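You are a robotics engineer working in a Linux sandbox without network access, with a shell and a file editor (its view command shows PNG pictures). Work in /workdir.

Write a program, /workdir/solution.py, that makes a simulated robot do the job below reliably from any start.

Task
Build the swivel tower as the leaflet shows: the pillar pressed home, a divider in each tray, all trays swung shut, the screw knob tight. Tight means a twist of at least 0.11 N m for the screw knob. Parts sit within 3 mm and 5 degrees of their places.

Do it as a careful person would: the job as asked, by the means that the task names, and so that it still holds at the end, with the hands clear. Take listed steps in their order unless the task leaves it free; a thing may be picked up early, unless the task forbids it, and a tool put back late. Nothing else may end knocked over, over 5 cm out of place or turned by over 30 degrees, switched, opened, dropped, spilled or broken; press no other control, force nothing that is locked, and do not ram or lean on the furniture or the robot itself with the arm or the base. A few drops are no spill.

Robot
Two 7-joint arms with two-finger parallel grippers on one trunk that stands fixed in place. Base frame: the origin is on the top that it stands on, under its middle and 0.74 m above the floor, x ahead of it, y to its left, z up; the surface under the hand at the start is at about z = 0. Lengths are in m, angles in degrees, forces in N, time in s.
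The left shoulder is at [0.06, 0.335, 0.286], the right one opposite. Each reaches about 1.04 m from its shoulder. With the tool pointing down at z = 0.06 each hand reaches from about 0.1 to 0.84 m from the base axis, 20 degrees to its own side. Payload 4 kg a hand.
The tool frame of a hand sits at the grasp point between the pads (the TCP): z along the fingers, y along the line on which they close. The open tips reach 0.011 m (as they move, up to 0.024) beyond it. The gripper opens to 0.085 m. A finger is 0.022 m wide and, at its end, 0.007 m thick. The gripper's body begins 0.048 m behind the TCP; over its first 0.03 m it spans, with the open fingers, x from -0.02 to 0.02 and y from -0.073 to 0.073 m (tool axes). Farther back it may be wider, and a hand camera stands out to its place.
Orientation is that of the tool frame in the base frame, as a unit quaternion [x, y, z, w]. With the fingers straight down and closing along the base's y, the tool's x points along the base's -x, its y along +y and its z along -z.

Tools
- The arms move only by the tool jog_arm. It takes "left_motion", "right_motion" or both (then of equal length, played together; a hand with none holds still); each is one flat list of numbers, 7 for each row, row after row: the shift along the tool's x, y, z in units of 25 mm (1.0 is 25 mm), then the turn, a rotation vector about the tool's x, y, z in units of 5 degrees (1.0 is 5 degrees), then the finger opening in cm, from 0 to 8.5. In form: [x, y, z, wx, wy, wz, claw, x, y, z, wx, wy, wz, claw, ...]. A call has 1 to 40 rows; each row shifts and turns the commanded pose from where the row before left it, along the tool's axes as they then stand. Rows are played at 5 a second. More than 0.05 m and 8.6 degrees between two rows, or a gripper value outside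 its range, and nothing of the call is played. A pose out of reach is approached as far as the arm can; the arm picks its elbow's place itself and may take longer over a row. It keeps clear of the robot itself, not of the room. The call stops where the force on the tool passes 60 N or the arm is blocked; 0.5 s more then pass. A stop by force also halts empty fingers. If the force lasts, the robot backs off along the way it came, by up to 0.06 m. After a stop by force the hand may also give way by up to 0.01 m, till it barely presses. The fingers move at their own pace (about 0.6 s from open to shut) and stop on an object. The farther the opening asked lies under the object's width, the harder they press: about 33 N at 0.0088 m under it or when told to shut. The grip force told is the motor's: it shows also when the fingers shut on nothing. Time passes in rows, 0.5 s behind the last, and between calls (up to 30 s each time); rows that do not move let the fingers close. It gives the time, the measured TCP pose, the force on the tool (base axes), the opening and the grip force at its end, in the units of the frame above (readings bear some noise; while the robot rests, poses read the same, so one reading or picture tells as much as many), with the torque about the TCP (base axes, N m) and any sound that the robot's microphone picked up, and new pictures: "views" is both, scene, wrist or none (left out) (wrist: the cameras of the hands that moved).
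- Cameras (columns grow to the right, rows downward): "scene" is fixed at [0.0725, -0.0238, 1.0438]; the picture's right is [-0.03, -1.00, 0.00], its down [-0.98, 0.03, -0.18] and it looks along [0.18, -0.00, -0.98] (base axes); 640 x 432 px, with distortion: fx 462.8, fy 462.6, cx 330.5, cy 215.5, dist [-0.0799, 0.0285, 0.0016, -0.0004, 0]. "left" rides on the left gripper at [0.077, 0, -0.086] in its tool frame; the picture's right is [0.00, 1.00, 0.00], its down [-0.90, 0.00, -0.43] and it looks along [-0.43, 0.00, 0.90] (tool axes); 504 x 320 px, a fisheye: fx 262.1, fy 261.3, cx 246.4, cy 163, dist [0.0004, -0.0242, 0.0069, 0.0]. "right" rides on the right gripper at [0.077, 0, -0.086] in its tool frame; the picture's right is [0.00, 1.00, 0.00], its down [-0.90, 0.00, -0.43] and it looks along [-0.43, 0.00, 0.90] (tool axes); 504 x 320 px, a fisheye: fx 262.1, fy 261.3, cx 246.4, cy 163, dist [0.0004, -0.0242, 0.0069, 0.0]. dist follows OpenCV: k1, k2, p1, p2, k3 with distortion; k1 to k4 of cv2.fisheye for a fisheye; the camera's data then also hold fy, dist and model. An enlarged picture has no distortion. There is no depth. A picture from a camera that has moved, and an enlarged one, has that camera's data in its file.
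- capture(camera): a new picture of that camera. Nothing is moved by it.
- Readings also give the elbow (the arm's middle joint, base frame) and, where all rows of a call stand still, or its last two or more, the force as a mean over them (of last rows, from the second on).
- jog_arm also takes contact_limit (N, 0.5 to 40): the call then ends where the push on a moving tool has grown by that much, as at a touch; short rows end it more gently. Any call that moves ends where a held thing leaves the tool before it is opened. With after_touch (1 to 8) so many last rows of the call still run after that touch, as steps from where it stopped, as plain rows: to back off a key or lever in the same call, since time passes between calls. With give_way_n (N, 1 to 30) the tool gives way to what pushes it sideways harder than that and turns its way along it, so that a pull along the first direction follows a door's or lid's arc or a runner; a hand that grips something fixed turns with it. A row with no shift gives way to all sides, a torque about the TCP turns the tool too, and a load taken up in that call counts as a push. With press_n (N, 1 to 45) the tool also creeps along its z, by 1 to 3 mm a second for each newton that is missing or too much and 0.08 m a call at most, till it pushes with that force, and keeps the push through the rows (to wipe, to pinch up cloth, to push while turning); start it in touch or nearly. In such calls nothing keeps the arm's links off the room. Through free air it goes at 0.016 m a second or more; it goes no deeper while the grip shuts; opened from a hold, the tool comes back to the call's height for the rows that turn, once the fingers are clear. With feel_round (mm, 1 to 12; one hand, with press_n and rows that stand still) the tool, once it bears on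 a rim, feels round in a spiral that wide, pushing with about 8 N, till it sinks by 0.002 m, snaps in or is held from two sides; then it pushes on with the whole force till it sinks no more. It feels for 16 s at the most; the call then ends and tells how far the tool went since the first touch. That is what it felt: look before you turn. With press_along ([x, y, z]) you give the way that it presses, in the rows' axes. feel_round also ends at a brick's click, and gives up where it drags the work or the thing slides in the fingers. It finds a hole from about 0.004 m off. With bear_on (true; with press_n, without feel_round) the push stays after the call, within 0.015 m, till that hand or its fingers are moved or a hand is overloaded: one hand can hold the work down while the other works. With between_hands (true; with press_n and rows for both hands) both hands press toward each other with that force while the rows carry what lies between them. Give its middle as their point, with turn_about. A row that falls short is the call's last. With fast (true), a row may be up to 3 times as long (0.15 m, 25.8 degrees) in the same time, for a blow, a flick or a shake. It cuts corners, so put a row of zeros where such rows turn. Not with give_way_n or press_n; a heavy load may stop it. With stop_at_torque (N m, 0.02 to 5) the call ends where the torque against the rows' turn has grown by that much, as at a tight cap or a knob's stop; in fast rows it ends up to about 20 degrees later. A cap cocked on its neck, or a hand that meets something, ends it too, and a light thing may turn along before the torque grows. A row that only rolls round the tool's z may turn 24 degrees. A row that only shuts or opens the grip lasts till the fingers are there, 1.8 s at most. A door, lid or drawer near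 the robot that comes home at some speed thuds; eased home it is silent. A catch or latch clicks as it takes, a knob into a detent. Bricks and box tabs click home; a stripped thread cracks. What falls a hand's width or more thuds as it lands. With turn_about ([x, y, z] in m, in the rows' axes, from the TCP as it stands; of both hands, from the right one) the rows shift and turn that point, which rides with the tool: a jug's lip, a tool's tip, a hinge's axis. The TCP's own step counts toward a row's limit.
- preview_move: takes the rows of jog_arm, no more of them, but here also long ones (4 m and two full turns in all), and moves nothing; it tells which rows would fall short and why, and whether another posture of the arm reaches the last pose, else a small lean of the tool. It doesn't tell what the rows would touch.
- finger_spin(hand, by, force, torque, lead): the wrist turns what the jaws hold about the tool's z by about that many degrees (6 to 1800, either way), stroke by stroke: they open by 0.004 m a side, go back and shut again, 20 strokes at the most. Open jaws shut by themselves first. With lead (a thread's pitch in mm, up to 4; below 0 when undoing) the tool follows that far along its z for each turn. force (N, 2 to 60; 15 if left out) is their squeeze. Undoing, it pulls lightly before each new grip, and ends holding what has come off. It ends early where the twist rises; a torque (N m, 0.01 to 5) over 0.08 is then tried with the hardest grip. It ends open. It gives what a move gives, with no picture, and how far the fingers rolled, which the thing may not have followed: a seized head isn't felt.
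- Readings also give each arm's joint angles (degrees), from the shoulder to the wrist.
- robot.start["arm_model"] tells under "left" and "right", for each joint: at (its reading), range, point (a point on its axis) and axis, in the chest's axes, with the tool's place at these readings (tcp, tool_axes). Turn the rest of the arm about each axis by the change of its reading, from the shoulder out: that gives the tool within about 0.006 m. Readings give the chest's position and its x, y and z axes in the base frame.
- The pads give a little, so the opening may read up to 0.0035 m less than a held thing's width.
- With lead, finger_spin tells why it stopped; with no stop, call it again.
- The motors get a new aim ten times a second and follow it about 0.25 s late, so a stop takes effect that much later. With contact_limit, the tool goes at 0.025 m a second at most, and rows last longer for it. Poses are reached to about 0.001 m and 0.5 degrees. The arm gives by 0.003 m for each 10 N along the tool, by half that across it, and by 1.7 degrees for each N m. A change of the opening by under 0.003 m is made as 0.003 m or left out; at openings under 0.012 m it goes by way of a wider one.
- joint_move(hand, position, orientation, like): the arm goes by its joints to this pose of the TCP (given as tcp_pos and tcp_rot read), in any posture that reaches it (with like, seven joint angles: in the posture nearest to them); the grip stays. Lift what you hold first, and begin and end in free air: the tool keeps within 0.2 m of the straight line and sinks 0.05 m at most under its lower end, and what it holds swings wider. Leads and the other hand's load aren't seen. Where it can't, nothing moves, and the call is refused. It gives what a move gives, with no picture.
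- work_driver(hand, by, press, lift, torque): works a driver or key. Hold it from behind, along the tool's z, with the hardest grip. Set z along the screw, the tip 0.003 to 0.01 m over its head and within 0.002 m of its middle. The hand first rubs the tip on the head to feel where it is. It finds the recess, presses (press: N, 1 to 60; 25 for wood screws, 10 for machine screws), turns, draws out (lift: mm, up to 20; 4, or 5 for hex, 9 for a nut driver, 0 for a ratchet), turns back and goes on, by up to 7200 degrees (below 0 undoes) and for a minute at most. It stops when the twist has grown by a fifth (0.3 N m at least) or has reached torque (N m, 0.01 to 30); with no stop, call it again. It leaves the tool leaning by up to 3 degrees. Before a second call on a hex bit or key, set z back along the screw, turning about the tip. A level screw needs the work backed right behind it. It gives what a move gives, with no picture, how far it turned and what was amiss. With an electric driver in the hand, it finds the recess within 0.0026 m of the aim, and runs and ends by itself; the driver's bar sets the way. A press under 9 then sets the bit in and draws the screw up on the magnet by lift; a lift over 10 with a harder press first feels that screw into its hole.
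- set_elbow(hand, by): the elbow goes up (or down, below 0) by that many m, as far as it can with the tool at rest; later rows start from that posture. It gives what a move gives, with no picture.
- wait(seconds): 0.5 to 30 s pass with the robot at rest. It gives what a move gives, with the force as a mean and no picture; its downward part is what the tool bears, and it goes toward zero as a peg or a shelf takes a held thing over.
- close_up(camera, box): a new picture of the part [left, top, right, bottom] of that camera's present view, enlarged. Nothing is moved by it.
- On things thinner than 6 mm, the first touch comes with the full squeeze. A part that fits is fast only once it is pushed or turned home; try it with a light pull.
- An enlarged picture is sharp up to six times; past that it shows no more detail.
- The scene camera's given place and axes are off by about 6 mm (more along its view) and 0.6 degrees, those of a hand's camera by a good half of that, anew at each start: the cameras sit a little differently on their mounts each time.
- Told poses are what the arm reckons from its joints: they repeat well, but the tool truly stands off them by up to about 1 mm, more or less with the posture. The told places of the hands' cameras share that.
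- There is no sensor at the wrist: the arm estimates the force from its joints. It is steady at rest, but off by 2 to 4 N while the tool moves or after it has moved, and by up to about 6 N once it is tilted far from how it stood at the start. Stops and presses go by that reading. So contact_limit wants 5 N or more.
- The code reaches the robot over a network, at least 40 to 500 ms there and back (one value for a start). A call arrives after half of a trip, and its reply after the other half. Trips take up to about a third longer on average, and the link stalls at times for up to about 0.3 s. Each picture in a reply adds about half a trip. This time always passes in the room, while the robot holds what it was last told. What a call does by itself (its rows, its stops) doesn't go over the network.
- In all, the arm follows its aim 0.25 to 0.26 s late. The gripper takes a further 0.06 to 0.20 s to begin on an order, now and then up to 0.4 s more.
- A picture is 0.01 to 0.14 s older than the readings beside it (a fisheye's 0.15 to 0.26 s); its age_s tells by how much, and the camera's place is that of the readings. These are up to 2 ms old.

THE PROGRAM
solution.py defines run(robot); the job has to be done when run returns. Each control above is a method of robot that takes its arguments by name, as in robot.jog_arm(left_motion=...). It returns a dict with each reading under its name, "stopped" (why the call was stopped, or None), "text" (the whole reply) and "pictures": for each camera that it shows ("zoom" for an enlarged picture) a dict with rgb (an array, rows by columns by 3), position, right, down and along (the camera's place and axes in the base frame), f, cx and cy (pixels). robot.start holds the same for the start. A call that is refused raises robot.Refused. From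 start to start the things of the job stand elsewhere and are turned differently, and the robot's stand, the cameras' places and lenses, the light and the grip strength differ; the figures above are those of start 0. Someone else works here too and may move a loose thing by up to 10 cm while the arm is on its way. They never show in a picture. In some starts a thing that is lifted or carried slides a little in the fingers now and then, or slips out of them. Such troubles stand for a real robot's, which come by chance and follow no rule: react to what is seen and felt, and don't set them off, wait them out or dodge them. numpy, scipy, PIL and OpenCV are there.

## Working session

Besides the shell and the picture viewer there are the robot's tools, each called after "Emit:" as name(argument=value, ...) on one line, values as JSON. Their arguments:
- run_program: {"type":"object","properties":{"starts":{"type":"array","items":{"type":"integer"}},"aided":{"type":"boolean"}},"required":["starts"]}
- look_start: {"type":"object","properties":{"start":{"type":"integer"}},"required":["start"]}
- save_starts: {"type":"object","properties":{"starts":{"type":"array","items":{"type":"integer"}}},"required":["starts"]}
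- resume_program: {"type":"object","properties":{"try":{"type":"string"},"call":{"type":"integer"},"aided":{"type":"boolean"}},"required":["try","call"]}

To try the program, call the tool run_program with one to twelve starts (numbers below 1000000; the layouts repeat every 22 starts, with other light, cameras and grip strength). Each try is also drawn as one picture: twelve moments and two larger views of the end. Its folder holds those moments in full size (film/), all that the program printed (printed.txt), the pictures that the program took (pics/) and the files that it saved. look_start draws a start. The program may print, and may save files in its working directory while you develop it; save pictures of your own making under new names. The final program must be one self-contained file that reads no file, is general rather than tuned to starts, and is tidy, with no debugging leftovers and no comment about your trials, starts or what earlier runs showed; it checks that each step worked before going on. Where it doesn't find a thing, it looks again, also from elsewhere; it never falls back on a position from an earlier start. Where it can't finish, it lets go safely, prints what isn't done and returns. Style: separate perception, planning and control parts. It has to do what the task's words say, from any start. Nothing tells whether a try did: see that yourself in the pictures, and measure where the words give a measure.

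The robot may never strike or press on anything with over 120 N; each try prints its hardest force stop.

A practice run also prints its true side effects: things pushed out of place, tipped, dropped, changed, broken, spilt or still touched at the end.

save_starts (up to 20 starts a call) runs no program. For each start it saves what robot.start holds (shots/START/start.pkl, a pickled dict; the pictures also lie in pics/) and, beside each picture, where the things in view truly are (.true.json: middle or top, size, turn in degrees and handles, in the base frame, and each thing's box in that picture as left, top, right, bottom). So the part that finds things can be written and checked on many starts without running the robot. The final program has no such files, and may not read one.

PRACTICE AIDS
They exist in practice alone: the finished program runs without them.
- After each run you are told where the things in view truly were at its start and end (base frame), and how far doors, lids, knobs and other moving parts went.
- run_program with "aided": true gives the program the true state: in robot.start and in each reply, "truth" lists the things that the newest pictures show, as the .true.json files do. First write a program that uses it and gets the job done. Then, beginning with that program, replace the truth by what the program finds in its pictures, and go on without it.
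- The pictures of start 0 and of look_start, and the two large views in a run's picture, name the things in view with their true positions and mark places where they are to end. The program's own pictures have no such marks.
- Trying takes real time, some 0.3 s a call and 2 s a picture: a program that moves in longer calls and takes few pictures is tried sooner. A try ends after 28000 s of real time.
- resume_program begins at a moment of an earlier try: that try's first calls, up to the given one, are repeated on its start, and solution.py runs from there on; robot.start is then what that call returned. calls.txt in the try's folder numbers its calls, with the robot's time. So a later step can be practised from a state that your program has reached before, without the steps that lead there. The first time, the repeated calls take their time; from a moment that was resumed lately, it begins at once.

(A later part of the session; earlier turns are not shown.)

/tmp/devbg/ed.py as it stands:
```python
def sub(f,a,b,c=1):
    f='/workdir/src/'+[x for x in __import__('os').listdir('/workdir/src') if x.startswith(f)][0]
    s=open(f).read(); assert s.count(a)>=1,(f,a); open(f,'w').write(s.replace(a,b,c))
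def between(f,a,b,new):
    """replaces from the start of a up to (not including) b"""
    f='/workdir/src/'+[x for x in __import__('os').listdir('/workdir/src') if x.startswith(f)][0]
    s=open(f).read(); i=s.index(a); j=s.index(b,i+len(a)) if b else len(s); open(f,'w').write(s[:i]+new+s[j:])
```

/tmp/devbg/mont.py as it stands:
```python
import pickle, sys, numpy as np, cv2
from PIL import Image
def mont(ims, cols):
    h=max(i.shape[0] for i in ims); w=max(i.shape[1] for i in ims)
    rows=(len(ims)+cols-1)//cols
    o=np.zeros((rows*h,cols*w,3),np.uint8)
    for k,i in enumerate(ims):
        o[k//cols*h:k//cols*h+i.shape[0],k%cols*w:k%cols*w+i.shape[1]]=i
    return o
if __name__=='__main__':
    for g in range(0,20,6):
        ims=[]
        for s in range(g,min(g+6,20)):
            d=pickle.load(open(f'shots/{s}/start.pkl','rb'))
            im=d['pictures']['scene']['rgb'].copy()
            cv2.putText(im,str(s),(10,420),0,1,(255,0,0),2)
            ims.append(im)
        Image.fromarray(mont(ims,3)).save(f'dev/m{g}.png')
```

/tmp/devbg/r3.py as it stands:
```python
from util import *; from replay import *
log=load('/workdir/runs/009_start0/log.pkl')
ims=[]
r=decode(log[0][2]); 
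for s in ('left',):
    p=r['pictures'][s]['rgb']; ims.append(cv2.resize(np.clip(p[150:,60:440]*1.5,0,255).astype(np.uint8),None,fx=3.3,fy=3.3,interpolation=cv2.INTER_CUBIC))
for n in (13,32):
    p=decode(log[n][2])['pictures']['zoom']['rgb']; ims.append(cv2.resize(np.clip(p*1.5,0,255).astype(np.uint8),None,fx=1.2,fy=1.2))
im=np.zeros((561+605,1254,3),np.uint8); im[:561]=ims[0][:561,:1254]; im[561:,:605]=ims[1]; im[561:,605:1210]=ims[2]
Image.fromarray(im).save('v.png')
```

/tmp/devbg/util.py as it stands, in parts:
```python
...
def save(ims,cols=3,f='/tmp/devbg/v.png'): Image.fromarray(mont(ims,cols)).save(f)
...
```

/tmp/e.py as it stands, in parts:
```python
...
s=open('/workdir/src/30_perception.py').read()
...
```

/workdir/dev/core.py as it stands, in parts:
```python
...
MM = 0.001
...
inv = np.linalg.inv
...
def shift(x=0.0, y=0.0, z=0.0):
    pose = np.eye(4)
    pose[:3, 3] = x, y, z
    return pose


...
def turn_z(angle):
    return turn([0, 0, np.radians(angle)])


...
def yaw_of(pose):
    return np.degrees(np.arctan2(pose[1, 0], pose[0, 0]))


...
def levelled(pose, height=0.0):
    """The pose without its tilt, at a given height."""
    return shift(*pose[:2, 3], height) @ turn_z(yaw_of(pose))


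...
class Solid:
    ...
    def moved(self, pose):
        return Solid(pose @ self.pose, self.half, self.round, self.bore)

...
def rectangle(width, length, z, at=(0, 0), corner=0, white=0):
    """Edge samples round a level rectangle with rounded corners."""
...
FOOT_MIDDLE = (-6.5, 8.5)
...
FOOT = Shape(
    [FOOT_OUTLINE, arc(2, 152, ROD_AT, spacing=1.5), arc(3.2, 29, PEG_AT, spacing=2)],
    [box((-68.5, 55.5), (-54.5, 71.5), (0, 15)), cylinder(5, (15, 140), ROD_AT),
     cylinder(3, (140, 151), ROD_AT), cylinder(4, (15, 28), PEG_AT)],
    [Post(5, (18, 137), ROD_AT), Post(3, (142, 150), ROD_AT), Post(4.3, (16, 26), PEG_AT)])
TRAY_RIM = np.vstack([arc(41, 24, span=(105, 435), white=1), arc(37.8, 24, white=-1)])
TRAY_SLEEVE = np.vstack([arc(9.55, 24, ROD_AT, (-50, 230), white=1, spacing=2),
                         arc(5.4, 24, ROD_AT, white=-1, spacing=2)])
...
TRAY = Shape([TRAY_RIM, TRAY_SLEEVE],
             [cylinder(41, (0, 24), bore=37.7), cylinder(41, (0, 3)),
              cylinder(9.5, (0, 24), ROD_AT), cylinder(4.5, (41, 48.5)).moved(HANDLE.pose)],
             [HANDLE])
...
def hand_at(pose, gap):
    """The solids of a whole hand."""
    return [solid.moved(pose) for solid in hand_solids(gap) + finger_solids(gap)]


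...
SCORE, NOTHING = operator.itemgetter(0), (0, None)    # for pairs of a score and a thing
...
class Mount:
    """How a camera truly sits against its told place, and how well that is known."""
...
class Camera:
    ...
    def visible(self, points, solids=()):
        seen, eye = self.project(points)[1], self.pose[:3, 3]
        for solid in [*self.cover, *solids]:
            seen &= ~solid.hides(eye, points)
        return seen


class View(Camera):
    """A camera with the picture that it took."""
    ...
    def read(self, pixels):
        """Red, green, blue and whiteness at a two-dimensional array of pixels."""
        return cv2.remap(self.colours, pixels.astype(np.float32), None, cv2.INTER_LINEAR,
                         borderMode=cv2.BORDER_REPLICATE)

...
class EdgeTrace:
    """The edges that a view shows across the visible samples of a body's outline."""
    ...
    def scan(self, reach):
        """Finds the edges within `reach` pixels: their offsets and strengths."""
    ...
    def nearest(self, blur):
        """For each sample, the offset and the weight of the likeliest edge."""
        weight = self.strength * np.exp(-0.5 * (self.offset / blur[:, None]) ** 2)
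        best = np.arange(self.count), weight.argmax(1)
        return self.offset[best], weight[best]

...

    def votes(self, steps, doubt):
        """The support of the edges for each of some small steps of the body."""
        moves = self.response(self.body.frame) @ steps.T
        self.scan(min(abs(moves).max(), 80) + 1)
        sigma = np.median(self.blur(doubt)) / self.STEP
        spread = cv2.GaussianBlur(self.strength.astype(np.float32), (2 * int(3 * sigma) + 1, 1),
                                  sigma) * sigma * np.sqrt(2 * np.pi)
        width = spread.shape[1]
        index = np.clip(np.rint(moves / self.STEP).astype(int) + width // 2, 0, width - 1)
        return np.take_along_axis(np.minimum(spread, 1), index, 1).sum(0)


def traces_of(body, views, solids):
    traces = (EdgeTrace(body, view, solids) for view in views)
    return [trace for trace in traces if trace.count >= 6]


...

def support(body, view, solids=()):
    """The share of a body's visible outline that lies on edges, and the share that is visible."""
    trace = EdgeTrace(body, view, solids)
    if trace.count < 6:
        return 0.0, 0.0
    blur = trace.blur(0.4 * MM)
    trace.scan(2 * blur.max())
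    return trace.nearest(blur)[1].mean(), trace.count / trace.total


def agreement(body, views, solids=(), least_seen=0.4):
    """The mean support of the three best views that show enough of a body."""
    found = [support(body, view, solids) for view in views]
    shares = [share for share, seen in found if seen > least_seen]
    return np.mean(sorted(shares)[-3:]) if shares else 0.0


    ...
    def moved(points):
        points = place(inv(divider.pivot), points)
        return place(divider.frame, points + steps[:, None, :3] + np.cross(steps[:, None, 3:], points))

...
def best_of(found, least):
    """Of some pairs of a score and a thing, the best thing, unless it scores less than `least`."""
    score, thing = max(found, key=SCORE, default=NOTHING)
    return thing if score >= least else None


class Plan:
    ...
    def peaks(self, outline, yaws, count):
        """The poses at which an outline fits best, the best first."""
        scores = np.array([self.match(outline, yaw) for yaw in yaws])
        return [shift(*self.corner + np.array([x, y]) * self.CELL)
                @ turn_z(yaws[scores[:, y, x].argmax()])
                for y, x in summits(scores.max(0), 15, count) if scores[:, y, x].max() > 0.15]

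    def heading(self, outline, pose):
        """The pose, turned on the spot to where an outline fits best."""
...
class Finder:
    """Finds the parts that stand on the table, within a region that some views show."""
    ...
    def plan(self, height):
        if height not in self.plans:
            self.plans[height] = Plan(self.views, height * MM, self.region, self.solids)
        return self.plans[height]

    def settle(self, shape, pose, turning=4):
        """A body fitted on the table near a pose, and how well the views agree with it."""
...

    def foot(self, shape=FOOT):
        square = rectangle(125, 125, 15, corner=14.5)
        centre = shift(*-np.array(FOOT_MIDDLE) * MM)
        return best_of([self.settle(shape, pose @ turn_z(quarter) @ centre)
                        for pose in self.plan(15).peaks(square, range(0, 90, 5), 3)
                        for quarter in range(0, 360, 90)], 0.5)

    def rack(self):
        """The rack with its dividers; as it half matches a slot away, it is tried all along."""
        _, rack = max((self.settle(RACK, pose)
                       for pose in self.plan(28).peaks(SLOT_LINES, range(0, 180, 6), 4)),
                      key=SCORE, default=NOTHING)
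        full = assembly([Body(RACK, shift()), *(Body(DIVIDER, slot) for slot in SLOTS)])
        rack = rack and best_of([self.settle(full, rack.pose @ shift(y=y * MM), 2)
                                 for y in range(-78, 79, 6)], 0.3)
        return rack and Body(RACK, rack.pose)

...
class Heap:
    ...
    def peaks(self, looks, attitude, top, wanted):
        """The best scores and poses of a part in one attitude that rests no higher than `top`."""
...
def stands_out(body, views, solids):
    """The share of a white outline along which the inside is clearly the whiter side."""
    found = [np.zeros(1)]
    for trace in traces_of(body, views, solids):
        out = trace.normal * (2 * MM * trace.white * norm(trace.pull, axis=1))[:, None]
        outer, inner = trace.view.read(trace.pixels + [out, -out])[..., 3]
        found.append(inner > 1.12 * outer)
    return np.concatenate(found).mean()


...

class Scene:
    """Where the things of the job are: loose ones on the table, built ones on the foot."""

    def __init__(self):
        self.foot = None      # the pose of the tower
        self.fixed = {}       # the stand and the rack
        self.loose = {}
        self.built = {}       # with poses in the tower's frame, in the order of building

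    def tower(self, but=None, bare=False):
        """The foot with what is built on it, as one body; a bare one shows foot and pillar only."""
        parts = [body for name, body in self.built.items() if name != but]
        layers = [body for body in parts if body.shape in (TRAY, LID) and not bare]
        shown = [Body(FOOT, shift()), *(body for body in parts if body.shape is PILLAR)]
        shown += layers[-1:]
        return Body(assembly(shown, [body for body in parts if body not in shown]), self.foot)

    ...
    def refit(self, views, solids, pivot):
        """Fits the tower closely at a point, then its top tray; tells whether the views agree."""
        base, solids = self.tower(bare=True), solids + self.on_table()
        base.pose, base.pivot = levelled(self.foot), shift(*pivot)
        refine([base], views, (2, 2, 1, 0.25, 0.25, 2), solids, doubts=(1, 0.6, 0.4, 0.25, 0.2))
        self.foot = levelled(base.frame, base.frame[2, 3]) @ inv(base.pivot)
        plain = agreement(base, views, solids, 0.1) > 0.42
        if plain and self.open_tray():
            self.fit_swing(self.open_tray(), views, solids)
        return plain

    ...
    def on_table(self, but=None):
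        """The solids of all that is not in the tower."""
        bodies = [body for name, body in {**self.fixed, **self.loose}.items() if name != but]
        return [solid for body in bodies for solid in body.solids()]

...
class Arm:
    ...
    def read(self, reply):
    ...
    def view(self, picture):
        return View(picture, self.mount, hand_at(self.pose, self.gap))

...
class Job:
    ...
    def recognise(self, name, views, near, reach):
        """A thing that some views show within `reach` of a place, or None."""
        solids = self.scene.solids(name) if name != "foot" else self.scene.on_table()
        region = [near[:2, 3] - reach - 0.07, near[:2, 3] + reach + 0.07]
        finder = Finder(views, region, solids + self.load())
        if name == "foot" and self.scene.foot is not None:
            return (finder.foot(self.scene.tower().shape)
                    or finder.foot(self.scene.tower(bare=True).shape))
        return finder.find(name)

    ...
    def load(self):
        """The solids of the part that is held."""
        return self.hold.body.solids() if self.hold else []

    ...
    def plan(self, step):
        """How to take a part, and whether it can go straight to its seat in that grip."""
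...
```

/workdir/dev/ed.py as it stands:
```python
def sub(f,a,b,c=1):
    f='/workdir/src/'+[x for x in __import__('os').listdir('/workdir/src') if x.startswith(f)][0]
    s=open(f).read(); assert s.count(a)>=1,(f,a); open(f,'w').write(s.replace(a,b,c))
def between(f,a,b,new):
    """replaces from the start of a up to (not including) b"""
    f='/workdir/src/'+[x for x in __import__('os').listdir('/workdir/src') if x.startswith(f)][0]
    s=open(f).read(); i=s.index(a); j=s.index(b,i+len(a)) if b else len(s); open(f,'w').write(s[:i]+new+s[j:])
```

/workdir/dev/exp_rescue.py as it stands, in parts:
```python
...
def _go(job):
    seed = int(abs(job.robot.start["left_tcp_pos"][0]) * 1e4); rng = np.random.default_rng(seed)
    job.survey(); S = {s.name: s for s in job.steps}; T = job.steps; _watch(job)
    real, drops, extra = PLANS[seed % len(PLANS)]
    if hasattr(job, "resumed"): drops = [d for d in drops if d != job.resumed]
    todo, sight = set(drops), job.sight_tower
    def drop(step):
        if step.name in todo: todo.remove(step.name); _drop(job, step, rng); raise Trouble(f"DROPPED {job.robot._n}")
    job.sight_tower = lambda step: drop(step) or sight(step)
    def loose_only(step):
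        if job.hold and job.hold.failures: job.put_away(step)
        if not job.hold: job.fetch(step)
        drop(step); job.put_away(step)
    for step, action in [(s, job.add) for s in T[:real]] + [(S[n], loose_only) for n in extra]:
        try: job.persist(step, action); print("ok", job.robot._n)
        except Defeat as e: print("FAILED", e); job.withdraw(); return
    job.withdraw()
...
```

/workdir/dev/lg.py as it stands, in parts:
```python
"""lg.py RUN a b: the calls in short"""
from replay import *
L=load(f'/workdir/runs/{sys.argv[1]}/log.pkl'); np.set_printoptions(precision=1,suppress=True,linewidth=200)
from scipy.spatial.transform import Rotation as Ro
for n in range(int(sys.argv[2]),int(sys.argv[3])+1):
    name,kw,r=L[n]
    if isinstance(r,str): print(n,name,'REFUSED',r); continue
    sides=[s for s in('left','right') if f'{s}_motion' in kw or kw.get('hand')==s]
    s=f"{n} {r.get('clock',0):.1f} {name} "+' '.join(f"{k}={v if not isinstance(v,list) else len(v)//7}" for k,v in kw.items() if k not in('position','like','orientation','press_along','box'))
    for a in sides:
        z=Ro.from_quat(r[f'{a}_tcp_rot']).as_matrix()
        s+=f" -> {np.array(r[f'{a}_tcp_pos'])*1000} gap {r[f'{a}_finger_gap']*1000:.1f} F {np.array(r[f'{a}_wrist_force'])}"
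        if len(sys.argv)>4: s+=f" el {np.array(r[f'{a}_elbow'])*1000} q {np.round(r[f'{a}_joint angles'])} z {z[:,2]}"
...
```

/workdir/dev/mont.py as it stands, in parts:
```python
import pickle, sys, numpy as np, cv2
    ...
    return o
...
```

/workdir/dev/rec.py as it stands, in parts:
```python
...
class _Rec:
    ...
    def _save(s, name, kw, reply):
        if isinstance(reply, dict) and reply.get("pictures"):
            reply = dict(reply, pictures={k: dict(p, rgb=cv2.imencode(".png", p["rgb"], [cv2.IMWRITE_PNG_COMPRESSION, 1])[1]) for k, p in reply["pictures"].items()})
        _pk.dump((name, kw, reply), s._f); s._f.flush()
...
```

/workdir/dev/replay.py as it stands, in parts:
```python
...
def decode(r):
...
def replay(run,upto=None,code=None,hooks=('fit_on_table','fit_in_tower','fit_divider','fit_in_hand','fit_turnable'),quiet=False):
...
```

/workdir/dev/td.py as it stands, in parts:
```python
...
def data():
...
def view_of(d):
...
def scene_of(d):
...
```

```bash
cd /workdir/dev; cat > e1.py <<'E'
from ed import *
sub('30','''    def votes(self, steps, doubt):''','''    def backing(self):
        """How well an edge bears out each sample, and whether the sample lies in white glare."""
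        blur = self.blur(0.4 * MM)
        self.scan(2 * blur.max())
        across = self.pixels + np.multiply.outer((-2, 0, 2), self.normal * blur[:, None])
        return self.nearest(blur)[1], self.view.read(across)[..., 3].min(0) > 230

    def votes(self, steps, doubt):''')
between('30','def support(','def agreement(','''def support(body, view, solids=()):
    """The share of a body's visible outline that lies on edges, and the share that is visible.

    Glare washes out the edges of pale things, so it counts little against them.
    """
    trace = EdgeTrace(body, view, solids)
    if trace.count < 6:
        return 0.0, 0.0
    backing, glare = trace.backing()
    return np.average(backing, weights=1 - 0.75 * glare), trace.count / trace.total


''')
between('30','''    found = [np.zeros(1)]
    for trace in traces_of(body, views, solids):
        blur = trace.blur(0.4 * MM)''','class Scene:','''    found = np.hstack([0, *(trace.backing()[0] - 0.35 for trace in traces_of(body, views, solids))])
    return found.sum() / np.sqrt(len(found))


''')
between('30','    def foot(self, shape=FOOT):','    def rack(self):','''    def foot(self, shapes=(FOOT,), guesses=()):
        """The foot in one of some shapes, wherever its outline shows or at a guessed pose."""
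        square = rectangle(125, 125, 15, corner=14.5)
        poses = [pose @ turn_z(quarter) @ shift(*-np.array(FOOT_MIDDLE) * MM)
                 for pose in self.plan(15).peaks(square, range(0, 90, 5), 3)
                 for quarter in range(0, 360, 90)]
        return best_of([self.settle(shape, pose)
                        for shape in shapes for pose in (*poses, *guesses)], 0.44)

''')
sub('30','''        plain = agreement(base, views, solids, 0.1) > 0.42
''','''        plain = max(agreement(body, views, solids, 0.1) for body in (base, self.tower())) > 0.38
''')
sub('60','''            return (finder.foot(self.scene.tower().shape)
                    or finder.foot(self.scene.tower(bare=True).shape))
''','''            shapes = [self.scene.tower(bare=bare).shape for bare in (False, True)]
            return finder.foot(shapes, [levelled(self.scene.foot)])
''')
E
PYTHONPATH=. python3 e1.py; cd ..; ./build.sh dev/rec.py; cd dev; cat > t40.py <<'E'
from util import *; from replay import *; import core
f0=core.best_of
m,job,robot,ev=replay('035_start89',156,hooks=(),quiet=True)
L=load('/workdir/runs/035_start89/log.pkl')
import td
d=[d for d in td.data() if d['run']=='035_start89'][-1]; sc=td.scene_of(d)
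V=[]
for n in (151,153,155):
    r=L[n-1][2]; pose=shift(*r['left_tcp_pos']); pose[:3,:3]=Rotation.from_quat(r['left_tcp_rot']).as_matrix()
    V.append(View(decode(L[n][2])['pictures']['left'],Mount(d['mount']),hand_at(pose,0.004)+[s.moved(pose@inv(job.hold.tool)) for s in TRAY.solids]))
def bo(found,least):
    print([(round(s,2),(b.pose[:2,3]/MM).round().tolist(),round(yaw_of(b.pose))) for s,b in sorted(found,key=SCORE,reverse=True)[:8]]); return f0(found,least)
core.best_of=bo
for views in (V,[td.view_of(d)]):
  F=Finder(views,[sc.foot[:2,3]-0.29,sc.foot[:2,3]+0.29],sc.on_table())
  t=time.time(); F.foot([sc.tower(bare=b).shape for b in(False,True)],[]); F.foot([sc.tower(bare=b).shape for b in(False,True)],[sc.foot]); print(time.time()-t)
E
OMP_NUM_THREADS=1 python3 t40.py
```

```text
[(np.float64(0.19), [249.0, -306.0], 180), (np.float64(0.17), [265.0, -309.0], 90), (np.float64(0.15), [365.0, -307.0], 180), (np.float64(0.14), [249.0, -306.0], 180), (np.float64(0.14), [262.0, -322.0], 0), (np.float64(0.14), [-10.0, 122.0], -180), (np.float64(0.14), [379.0, -310.0], 90), (np.float64(0.14), [248.0, -321.0], -90)]
[(np.float64(0.42), [175.0, -97.0], -12), (np.float64(0.41), [175.0, -97.0], -12), (np.float64(0.19), [249.0, -306.0], 180), (np.float64(0.17), [265.0, -309.0], 90), (np.float64(0.15), [365.0, -307.0], 180), (np.float64(0.14), [249.0, -306.0], 180), (np.float64(0.14), [262.0, -322.0], 0), (np.float64(0.14), [-10.0, 122.0], -180)]
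2.896930456161499
[(np.float64(0.19), [136.0, -225.0], 0), (np.float64(0.19), [119.0, -350.0], -86), (np.float64(0.18), [123.0, -336.0], -180), (np.float64(0.17), [120.0, -222.0], -89), (np.float64(0.16), [137.0, -213.0], 90), (np.float64(0.15), [137.0, -337.0], 90), (np.float64(0.14), [137.0, -212.0], 90), (np.float64(0.14), [104.0, -340.0], 78)]
[(np.float64(0.47), [174.0, -97.0], -12), (np.float64(0.43), [174.0, -97.0], -12), (np.float64(0.19), [136.0, -225.0], 0), (np.float64(0.19), [119.0, -350.0], -86), (np.float64(0.18), [123.0, -336.0], -180), (np.float64(0.17), [120.0, -222.0], -89), (np.float64(0.16), [137.0, -213.0], 90), (np.float64(0.15), [137.0, -337.0], 90)]
2.1115965843200684
```

```bash
cd /workdir/dev; OMP_NUM_THREADS=1 python3 tr.py 035_start84 140 | cut -c1-160; OMP_NUM_THREADS=1 python3 lg.py 035_start84 55 125 | cut -c1-170
```

```text
[9] survey ['(214,-86,0) y-101 t0', 'stand (475,-80,0) y0 t0', 'rack (480,-235,0) y0 t0', 'pillar (475,-80,4) y0 t0', 'he blue tray (480,-183,8) y0 t0', 'e gree
[9] plan pillar right direct True cost 0.0 lean 0
[15] look_again True (476,-80,4) y0 t0
[32] note pillar (226,-36,14) y34 t0 built True
[32] plan blue tray left direct True cost 3.5 lean 0
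[35] look_again True (171,-238,2) y-101 t0
[53] note blue tray (217,-86,16) y-100 t0 built True
[53] plan divider of the blue tray left direct True cost 2.3 lean 17
[55] look_again True (480,-184,8) y-0 t0
[72] divider of the blue tray: it met something above its place
[81] divider of the blue tray: it met something above its place
[89] set_down (355,50,0) y90 t0
[89] plan divider of the blue tray left direct True cost 2.8 lean 17
[91] look_again True (355,50,0) y90 t0
[102] divider of the blue tray: it met something above its place
[111] divider of the blue tray: it met something above its place
[119] set_down (355,50,0) y90 t0
[119] plan divider of the blue tray left direct True cost 4.7 lean 17
[121] look_again True (355,48,0) y90 t0
end
55 0.0 close_up camera=left  
56 125.0 jog_arm left_motion=2 -> [ 462.6 -183.2   65.5] gap 14.1 F [-0.3  0.1  1.8]  
57 126.6 jog_arm left_motion=5 contact_limit=7 -> [ 462.1 -184.2   42.9] gap 14.1 F [0.3 0.7 1.5]  
58 127.8 jog_arm left_motion=1 -> [ 462.2 -184.2   43.4] gap 3.2 F [0.6 0.8 2. ]  
59 129.2 jog_arm left_motion=4 contact_limit=7 -> [ 463.3 -183.5   59. ] gap 3.2 F [-0.1 -0.3  1.1]  
60 130.3 jog_arm left_motion=3 -> [ 463.1 -183.8   89.2] gap 3.2 F [-0.4  0.2  1.2]  
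61 133.2 jog_arm left_motion=11 -> [ 253.1 -110.   212.1] gap 3.2 F [-2.  -0.6  1. ]  
62 0.0 capture camera=left  
63 135.1 jog_arm left_motion=5 -> [ 213.5 -104.5   83.7] gap 3.2 F [-1.9  1.3  0.6]  
64 0.0 close_up camera=left  
65 136.8 jog_arm left_motion=2 -> [ 212.6 -104.6   79.5] gap 3.2 F [-1.9  0.2  2.9]  
66 139.6 jog_arm left_motion=13 contact_limit=7 -> [ 212.5 -104.1   66.9] gap 3.2 F [-2.1 -0.1  4.4] stopped in row 11 (left hand): the force on the tool changed by as mu
67 140.8 jog_arm left_motion=6 contact_limit=7 -> [ 212.6 -104.3   66.7] gap 3.2 F [-2.2 -0.3  5.2] stopped in row 3 (left hand): the force on the tool changed by as much
68 142.8 jog_arm left_motion=9 contact_limit=7 -> [ 213.9 -103.7   66.3] gap 3.2 F [-0.9 -1.3  1.9] stopped in row 7 (left hand): the force on the tool changed by as much
69 144.6 jog_arm left_motion=9 contact_limit=7 -> [ 211.7 -104.5   67.2] gap 3.2 F [-1.4 -1.2  3.5] stopped in row 6 (left hand): the force on the tool changed by as much
70 146.5 jog_arm left_motion=9 contact_limit=7 -> [ 215.1 -103.2   66.8] gap 3.2 F [-1.1 -0.7  5.4] stopped in row 7 (left hand): the force on the tool changed by as much
71 148.4 jog_arm left_motion=9 contact_limit=7 -> [ 210.8 -104.2   66.9] gap 3.2 F [-1.2  0.2  3.7] stopped in row 6 (left hand): the force on the tool changed by as much
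72 150.4 jog_arm left_motion=9 contact_limit=7 -> [ 213.2 -103.8   64.5] gap 3.2 F [-1.9  0.7  2.7] stopped in row 7 (left hand): the force on the tool changed by as much
73 151.4 jog_arm left_motion=2 -> [ 213.9 -103.3   64.3] gap 3.2 F [-2.   0.6  2.8]  
74 153.2 jog_arm left_motion=6 contact_limit=7 -> [ 214.4 -103.1   94.9] gap 3.2 F [-2.1  0.   1. ]  
75 155.2 jog_arm left_motion=7 -> [ 213.8 -103.1  213.4] gap 3.2 F [-1.5 -0.5  0.3]  
76 156.3 jog_arm left_motion=2 -> [ 253.6 -110.7  213. ] gap 3.2 F [-0.3  1.4  1.4]  
77 0.0 capture camera=left  
78 158.2 jog_arm left_motion=5 -> [ 211.7 -106.2   83.7] gap 3.2 F [-0.7 -0.1  1.5]  
79 0.0 close_up camera=left  
80 160.1 jog_arm left_motion=2 -> [ 211.7 -106.9   81.7] gap 3.2 F [-0.6 -0.9  3.2]  
81 162.7 jog_arm left_motion=13 contact_limit=7 -> [ 211.5 -107.7   73.8] gap 3.2 F [-1.9 -0.3  2.9] stopped in row 10 (left hand): the force on the tool changed by as mu
82 163.7 jog_arm left_motion=2 -> [ 211.5 -106.4   73.7] gap 3.2 F [-2.2 -0.3  4. ]  
83 165.5 jog_arm left_motion=6 contact_limit=7 -> [ 211.4 -106.9  103.7] gap 3.2 F [-2.3  0.4  1.8]  
84 167.5 jog_arm left_motion=7 -> [ 211.9 -106.6  212.1] gap 3.2 F [-0.9  1.6  0.8]  
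85 0.0 close_up camera=left  
86 173.4 jog_arm left_motion=7 -> [355.2  34.8  65. ] gap 3.2 F [-1.3  0.6  1.9]  
87 175.6 jog_arm left_motion=8 contact_limit=7 -> [355.2  34.6  34.9] gap 3.2 F [-1.3  0.5  5.3]  
88 177.1 jog_arm left_motion=1 -> [355.4  34.6  33.8] gap 12.0 F [-1.   0.   1.9]  
89 178.5 jog_arm left_motion=4 -> [355.1  34.3  64.8] gap 12.0 F [-2.3  0.9  1.2]  
90 179.7 jog_arm left_motion=2 -> [354.6  33.6  95.6] gap 14.7 F [-3.6  1.2  3.7]  
91 0.0 close_up camera=left  
92 180.9 jog_arm left_motion=2 -> [355.4  33.9  57.4] gap 14.7 F [-0.7 -1.5  3.1]  
93 182.5 jog_arm left_motion=5 contact_limit=7 -> [355.5  33.8  34.9] gap 14.7 F [-1.2  0.7  1.1]  
94 183.7 jog_arm left_motion=1 -> [355.6  33.8  35.2] gap 3.2 F [-1.2  0.6  1.1]  
95 185.1 jog_arm left_motion=4 contact_limit=7 -> [355.3  33.4  51.7] gap 3.2 F [-1.3  0.5  0.6]  
96 186.3 jog_arm left_motion=3 -> [355.2  34.   81.6] gap 3.2 F [-1.3 -0.7  3.1]  
97 188.4 jog_arm left_motion=7 -> [ 250.8 -114.1  214.7] gap 3.2 F [-0.3  0.   3.2]  
98 0.0 capture camera=left  
99 190.4 jog_arm left_motion=5 -> [ 212.7 -105.3   83. ] gap 3.2 F [-1.4  0.2  2.9]  
100 0.0 close_up camera=left  
101 192.3 jog_arm left_motion=2 -> [ 211.5 -107.7   81.2] gap 3.2 F [-2.1  0.9  0. ]  
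102 194.8 jog_arm left_motion=13 contact_limit=7 -> [ 211.5 -107.9   73.9] gap 3.2 F [-1.2  0.   2.4] stopped in row 9 (left hand): the force on the tool changed by as mu
103 195.8 jog_arm left_motion=2 -> [ 211.5 -107.8   74. ] gap 3.2 F [-1.5 -0.3  2.2]  
104 197.6 jog_arm left_motion=6 contact_limit=7 -> [ 211.5 -106.3  104.3] gap 3.2 F [-1.2  0.2  1.3]  
105 199.6 jog_arm left_motion=7 -> [ 212.  -107.2  212.5] gap 3.2 F [-2.2 -0.6  1.9]  
106 200.7 jog_arm left_motion=2 -> [ 250.6 -115.1  214.4] gap 3.2 F [-1.2  0.9  2.2]  
107 0.0 capture camera=left  
108 202.6 jog_arm left_motion=5 -> [ 212.4 -105.6   83.9] gap 3.2 F [-1.5  0.   2.5]  
109 0.0 close_up camera=left  
110 204.5 jog_arm left_motion=2 -> [ 211.4 -107.1   83.5] gap 3.2 F [-0.5  0.4  1.3]  
111 207.0 jog_arm left_motion=13 contact_limit=7 -> [ 211.3 -108.8   74.2] gap 3.2 F [-0.3  1.3  1.3] stopped in row 10 (left hand): the force on the tool changed by as m
112 208.0 jog_arm left_motion=2 -> [ 211.  -108.4   74.3] gap 3.2 F [-0.6  1.2  0.3]  
113 209.8 jog_arm left_motion=6 contact_limit=7 -> [ 211.5 -107.8  104. ] gap 3.2 F [0.6 0.  2.4]  
114 211.8 jog_arm left_motion=7 -> [ 210.7 -107.7  212.2] gap 3.2 F [-1.3  1.4  1.1]  
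115 0.0 close_up camera=left  
116 217.3 jog_arm left_motion=7 -> [355.5  32.4  66.4] gap 3.2 F [-2.2  0.5  1.5]  
117 219.5 jog_arm left_motion=8 contact_limit=7 -> [354.7  33.   35.2] gap 3.2 F [-0.6  2.   3.3]  
118 221.0 jog_arm left_motion=1 -> [355.2  32.7  35.4] gap 12.0 F [-1.   1.3  2.5]  
119 222.4 jog_arm left_motion=4 -> [355.3  32.6  65.5] gap 12.0 F [-1.9  1.2  1.1]  
120 224.1 jog_arm left_motion=2 -> [354.7  33.9  95.7] gap 14.7 F [-1.6 -1.5  1.4]  
121 0.0 close_up camera=left  
122 225.3 jog_arm left_motion=2 -> [355.4  31.6  57.8] gap 14.7 F [-0.8  0.9  2.4]  
123 226.9 jog_arm left_motion=5 contact_limit=7 -> [355.4  31.9  35.4] gap 14.7 F [-0.2 -0.1  2. ]  
124 228.1 jog_arm left_motion=1 -> [355.6  31.8  35.6] gap 3.2 F [-0.1 -0.2  2.3]  
125 229.7 jog_arm left_motion=4 contact_limit=7 -> [355.6  32.1  52.1] gap 3.2 F [-1.  -0.1  2.4]  
```

```bash
cd /workdir/dev; cat >> t40.py <<'E'
for views in (V,[td.view_of(d)]):
  F=Finder(views,[sc.foot[:2,3]-0.29,sc.foot[:2,3]+0.29],sc.on_table())
  print([(p[:2,3]/MM).round().tolist() for p in F.plan(15).peaks(rectangle(125, 125, 15, corner=14.5),range(0,90,5),12)])
  P=F.plan(63); print([((p[:2,3]/MM).round().tolist(),round(yaw_of(P.heading(TRAY_SLEEVE,p)))) for p in P.peaks(TRAY_RIM,[0],3)])
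E
OMP_NUM_THREADS=1 python3 t40.py | tail -4; OMP_NUM_THREADS=1 python3 r3.py 035_start84 "[62,64,77,79,100,109]" 3
```

```text
[[255.0, -313.0], [369.0, -315.0], [-3.0, 111.0], [-1.0, -95.0], [63.0, 103.0], [169.0, -87.0], [133.0, -221.0], [129.0, -345.0], [339.0, -315.0], [161.0, -345.0], [257.0, -277.0], [-63.0, 115.0]]
[([177.0, -97.0], 18), ([421.0, 81.0], -105), ([417.0, -65.0], -90)]
[[129.0, -217.0], [89.0, -347.0], [129.0, -343.0], [253.0, -221.0], [165.0, -349.0], [211.0, -107.0], [211.0, 11.0], [253.0, -311.0], [41.0, -341.0], [213.0, 31.0], [247.0, -71.0], [-3.0, -349.0]]
[([395.0, 83.0], -90), ([175.0, -97.0], -39), ([149.0, 41.0], -84)]
62 foot [216.3 -87.6   0.3] -101.2 {'blue t': (np.float64(0.9), [0.5, 0.5, 15.0])} [ 0. -0. -0. -0.  0.  0.]
64 foot [216.4 -87.7   0.5] -101.3 {'blue t': (np.float64(-0.2), [-0.1, -0.3, 15.0])} [-0.2  0.   0.2 -0.   0.  -0. ]
77 foot [215.4 -89.7  -0.3] -101.7 {'blue t': (np.float64(-0.6), [-0.4, 0.1, 15.0])} [-0.2  0.   0.2 -0.   0.  -0. ]
79 foot [215.3 -89.8   2.6] -101.9 {'blue t': (np.float64(-0.2), [-0.4, 0.0, 15.0])} [ 0.   0.2  0.2 -0.   0.   0. ]
100 foot [215.4 -89.9   2.5] -102.1 {'blue t': (np.float64(-0.1), [-0.2, -0.2, 15.0])} [ 1.   0.  -0.2  0.  -0.   0. ]
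109 foot [215.5 -89.8   2.2] -102.1 {'blue t': (np.float64(-0.0), [-0.2, -0.4, 15.0])} [ 1.2  0.  -0.5  0.  -0.   0. ]
```

View /workdir/dev/v.png

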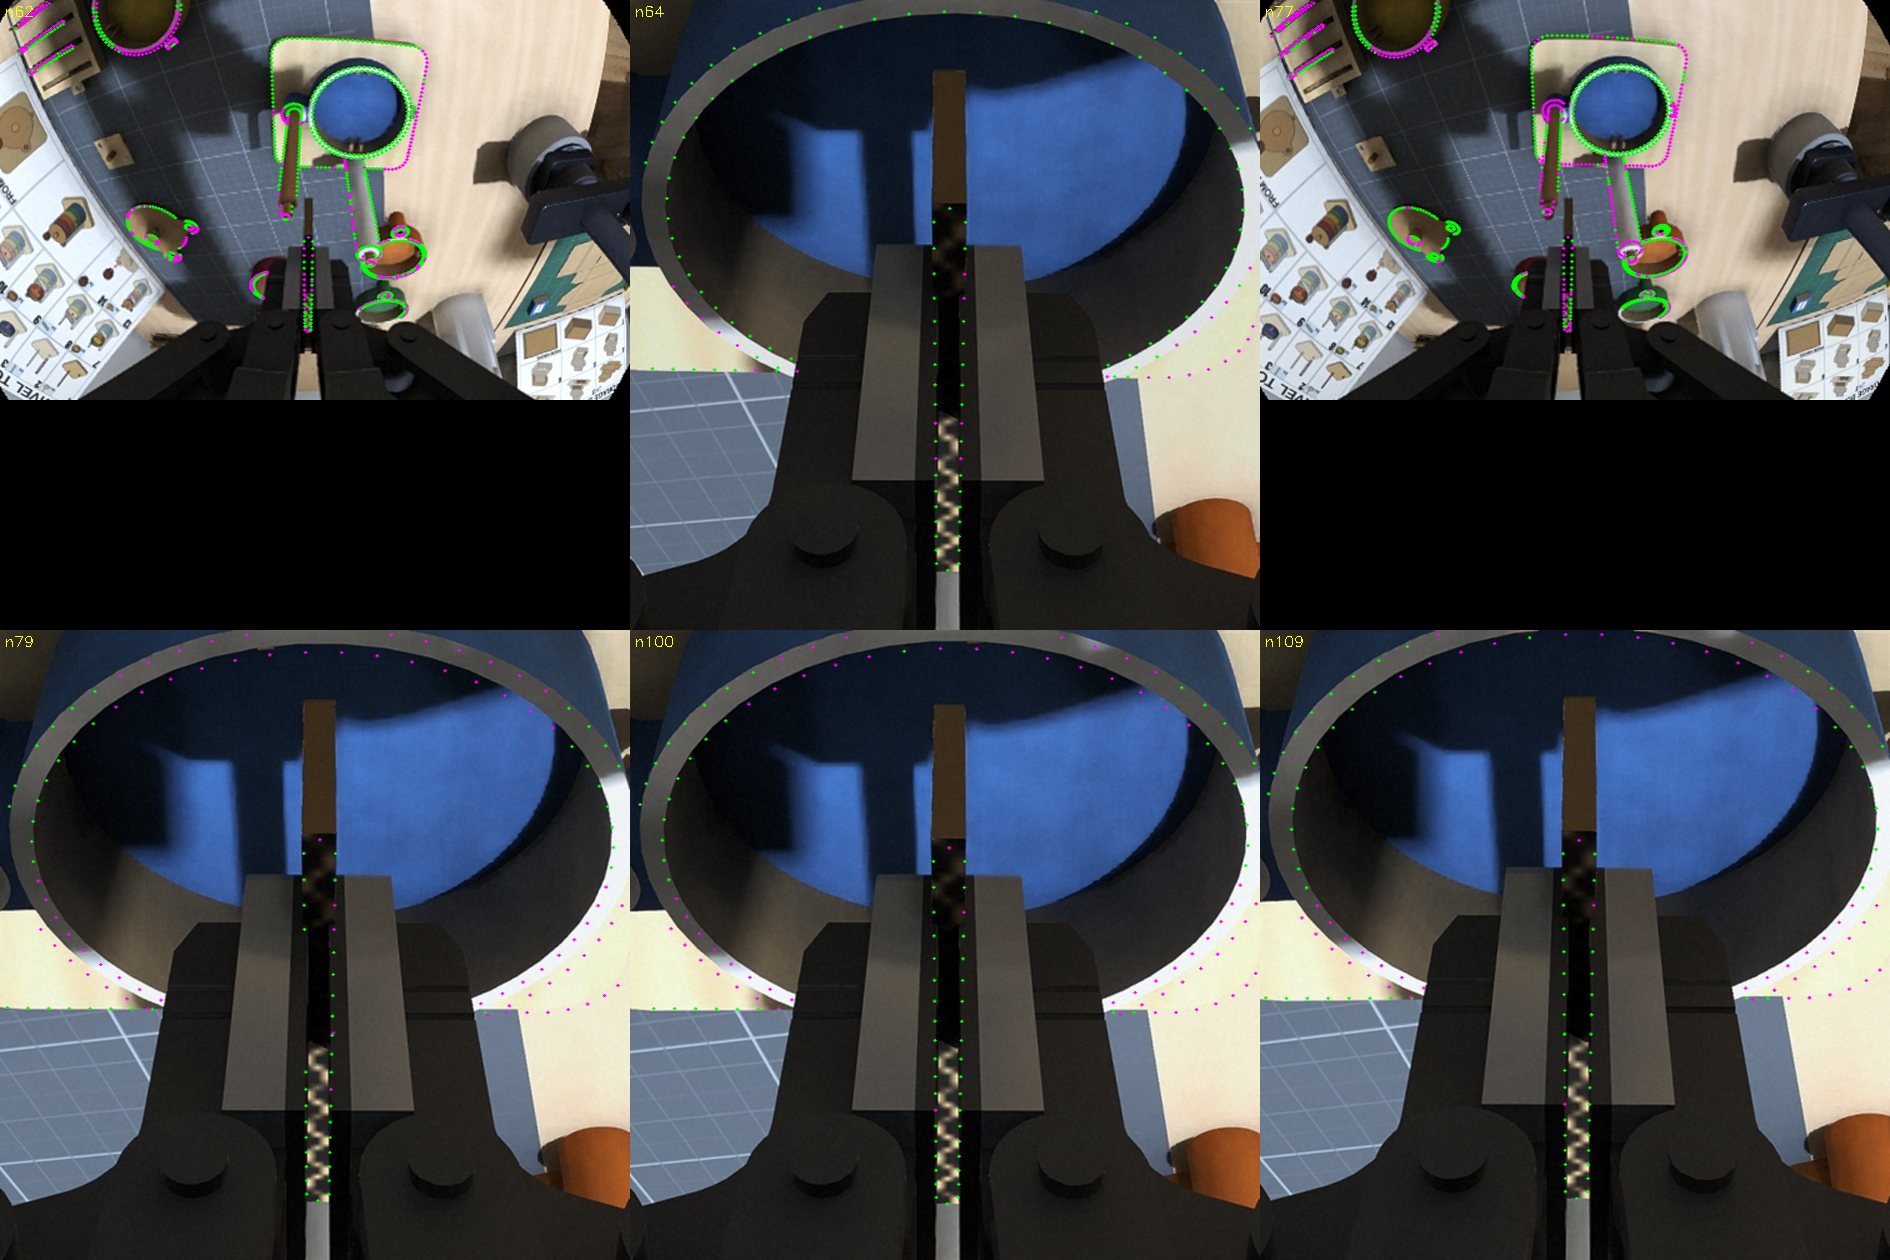

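```bash
cd /workdir/dev; cat > t41.py <<'E'
from replay import *; np.set_printoptions(precision=2,suppress=True,linewidth=200)
L=load(f'/workdir/runs/{sys.argv[1]}/log.pkl'); side=sys.argv[4]
for n in range(int(sys.argv[2]),int(sys.argv[3])):
    name,kw,r=L[n]
    if name=='jog_arm': print(n,np.array(r[side+'_tcp_pos'])*1000,r[side+'_tcp_rot'],r[side+'_wrist_force'],r[side+'_ft_torque'],r.get('heard'),(r['stopped'] or '')[:20])
E
python3 t41.py 035_start84 63 75 left;  python3 t41.py 035_start84 126 145 left; OMP_NUM_THREADS=1 python3 r3.py 035_start84 "[53,77,127,129,133,139]" 3
```

```text
63 [ 213.5 -104.5   83.7] [-0.633, 0.76, 0.092, 0.113] [-1.9, 1.3, 0.6] [-0.16, -0.39, 0.14] None 
65 [ 212.6 -104.6   79.5] [-0.624, 0.76, 0.114, 0.141] [-1.9, 0.2, 2.9] [-0.17, -0.24, 0.07] None 
66 [ 212.5 -104.1   66.9] [-0.628, 0.764, 0.094, 0.115] [-2.1, -0.1, 4.4] [-0.1, -0.26, 0.07] None stopped in row 11 (l
67 [ 212.6 -104.3   66.7] [-0.627, 0.764, 0.094, 0.117] [-2.2, -0.3, 5.2] [-0.02, -0.31, 0.11] None stopped in row 3 (le
68 [ 213.9 -103.7   66.3] [-0.64, 0.754, 0.096, 0.11] [-0.9, -1.3, 1.9] [0.11, -0.1, 0.18] None stopped in row 7 (le
69 [ 211.7 -104.5   67.2] [-0.612, 0.777, 0.09, 0.116] [-1.4, -1.2, 3.5] [0.09, -0.23, 0.05] None stopped in row 6 (le
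70 [ 215.1 -103.2   66.8] [-0.624, 0.767, 0.094, 0.115] [-1.1, -0.7, 5.4] [0.01, -0.3, 0.0] None stopped in row 7 (le
71 [ 210.8 -104.2   66.9] [-0.628, 0.765, 0.092, 0.112] [-1.2, 0.2, 3.7] [-0.05, -0.37, 0.04] None stopped in row 6 (le
72 [ 213.2 -103.8   64.5] [-0.649, 0.746, 0.099, 0.113] [-1.9, 0.7, 2.7] [-0.23, -0.47, -0.03] None stopped in row 7 (le
73 [ 213.9 -103.3   64.3] [-0.649, 0.746, 0.099, 0.113] [-2.0, 0.6, 2.8] [-0.26, -0.52, -0.02] None 
74 [ 214.4 -103.1   94.9] [-0.649, 0.746, 0.098, 0.113] [-2.1, 0.0, 1.0] [-0.08, -0.48, -0.15] None 
126 [355.3  31.8  82.1] [-0.698, 0.701, 0.103, 0.107] [-2.2, 1.1, 2.2] [-0.26, -0.51, -0.05] None 
127 [ 250.4 -114.3  214.9] [-0.621, 0.77, 0.093, 0.117] [-0.8, 0.2, 1.0] [-0.17, -0.28, 0.21] None 
129 [ 212.2 -104.9   83.6] [-0.617, 0.772, 0.092, 0.117] [-2.1, -0.5, 1.3] [0.07, -0.37, 0.15] None 
131 [ 211.1 -105.4   81.3] [-0.62, 0.762, 0.117, 0.147] [-1.5, -0.4, 2.3] [-0.02, -0.33, 0.12] None 
132 [ 211.8 -106.5   81.5] [-0.62, 0.762, 0.116, 0.147] [-1.6, -0.1, 2.8] [-0.1, -0.31, 0.1] None 
133 [ 212.3 -105.6   67.2] [-0.622, 0.768, 0.095, 0.12] [-1.6, 1.3, 1.6] [-0.2, -0.45, 0.12] None stopped in row 12 (l
134 [ 211.9 -105.7   67. ] [-0.623, 0.767, 0.095, 0.121] [-1.4, 1.7, 2.3] [-0.16, -0.31, 0.1] None stopped in row 3 (le
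135 [ 212.4 -105.5   65.5] [-0.638, 0.755, 0.099, 0.113] [-2.2, -0.3, 0.6] [0.06, -0.53, -0.05] None stopped in row 8 (le
136 [ 211.  -105.7   67.8] [-0.61, 0.777, 0.095, 0.121] [-0.4, 0.9, 3.2] [-0.08, -0.27, 0.03] None stopped in row 7 (le
137 [ 213.1 -106.4   67.1] [-0.622, 0.768, 0.098, 0.115] [-2.5, -0.6, 3.9] [0.18, -0.41, 0.11] None stopped in row 7 (le
138 [ 210.9 -105.1   67.9] [-0.623, 0.767, 0.093, 0.12] [-0.9, 0.0, 4.2] [0.0, -0.27, 0.11] None stopped in row 7 (le
139 [ 212.7 -106.    56. ] [-0.649, 0.745, 0.102, 0.117] [-1.6, -0.9, 3.2] [0.09, -0.34, 0.22] None 
141 [ 213.3 -101.1   55.3] [-0.621, 0.768, 0.097, 0.12] [-2.0, 0.6, 2.3] [-0.08, -0.38, 0.02] None 
142 [ 213.3 -101.    55.2] [-0.621, 0.768, 0.097, 0.12] [-2.1, 0.5, 2.4] [-0.07, -0.4, 0.02] None 
143 [ 213.2 -101.7   85.4] [-0.621, 0.768, 0.097, 0.12] [-1.9, 0.1, 1.2] [0.01, -0.46, -0.12] None 
144 [ 212.9 -101.2  196.5] [-0.621, 0.769, 0.096, 0.12] [-1.0, -0.5, 1.8] [0.03, -0.14, -0.08] None 
53 foot [217.4 -85.5  -0.1] -101.1 {'blue t': (np.float64(0.8), [0.7, 0.0, 15.0])} None
77 foot [215.4 -89.7  -0.3] -101.7 {'blue t': (np.float64(-0.6), [-0.4, 0.1, 15.0])} [-0.2  0.   0.2 -0.   0.  -0. ]
```

```bash
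cd /workdir/dev; cat > t42.py <<'E'
from util import *; from replay import *
L=load(f'/workdir/runs/{sys.argv[1]}/log.pkl'); ims=[]
for n,box in eval(sys.argv[2]):
    p=list(decode(L[n][2])['pictures'].values())[0]['rgb']
    if box: p=p[box[1]:box[3],box[0]:box[2]]
    s=620/max(p.shape); im=cv2.resize((255*(p/255)**0.7).astype(np.uint8),None,fx=s,fy=s,interpolation=cv2.INTER_CUBIC); cv2.putText(im,str(n),(4,16),0,0.5,(255,255,0),1); ims.append(im)
save(ims,3)
E
python3 t42.py 035_start84 "[(53,None),(62,(200,20,360,180)),(77,(200,20,360,180)),(98,(200,20,360,180)),(128,(200,20,360,180)),(145,None)]"
```

```text
(no output)
```

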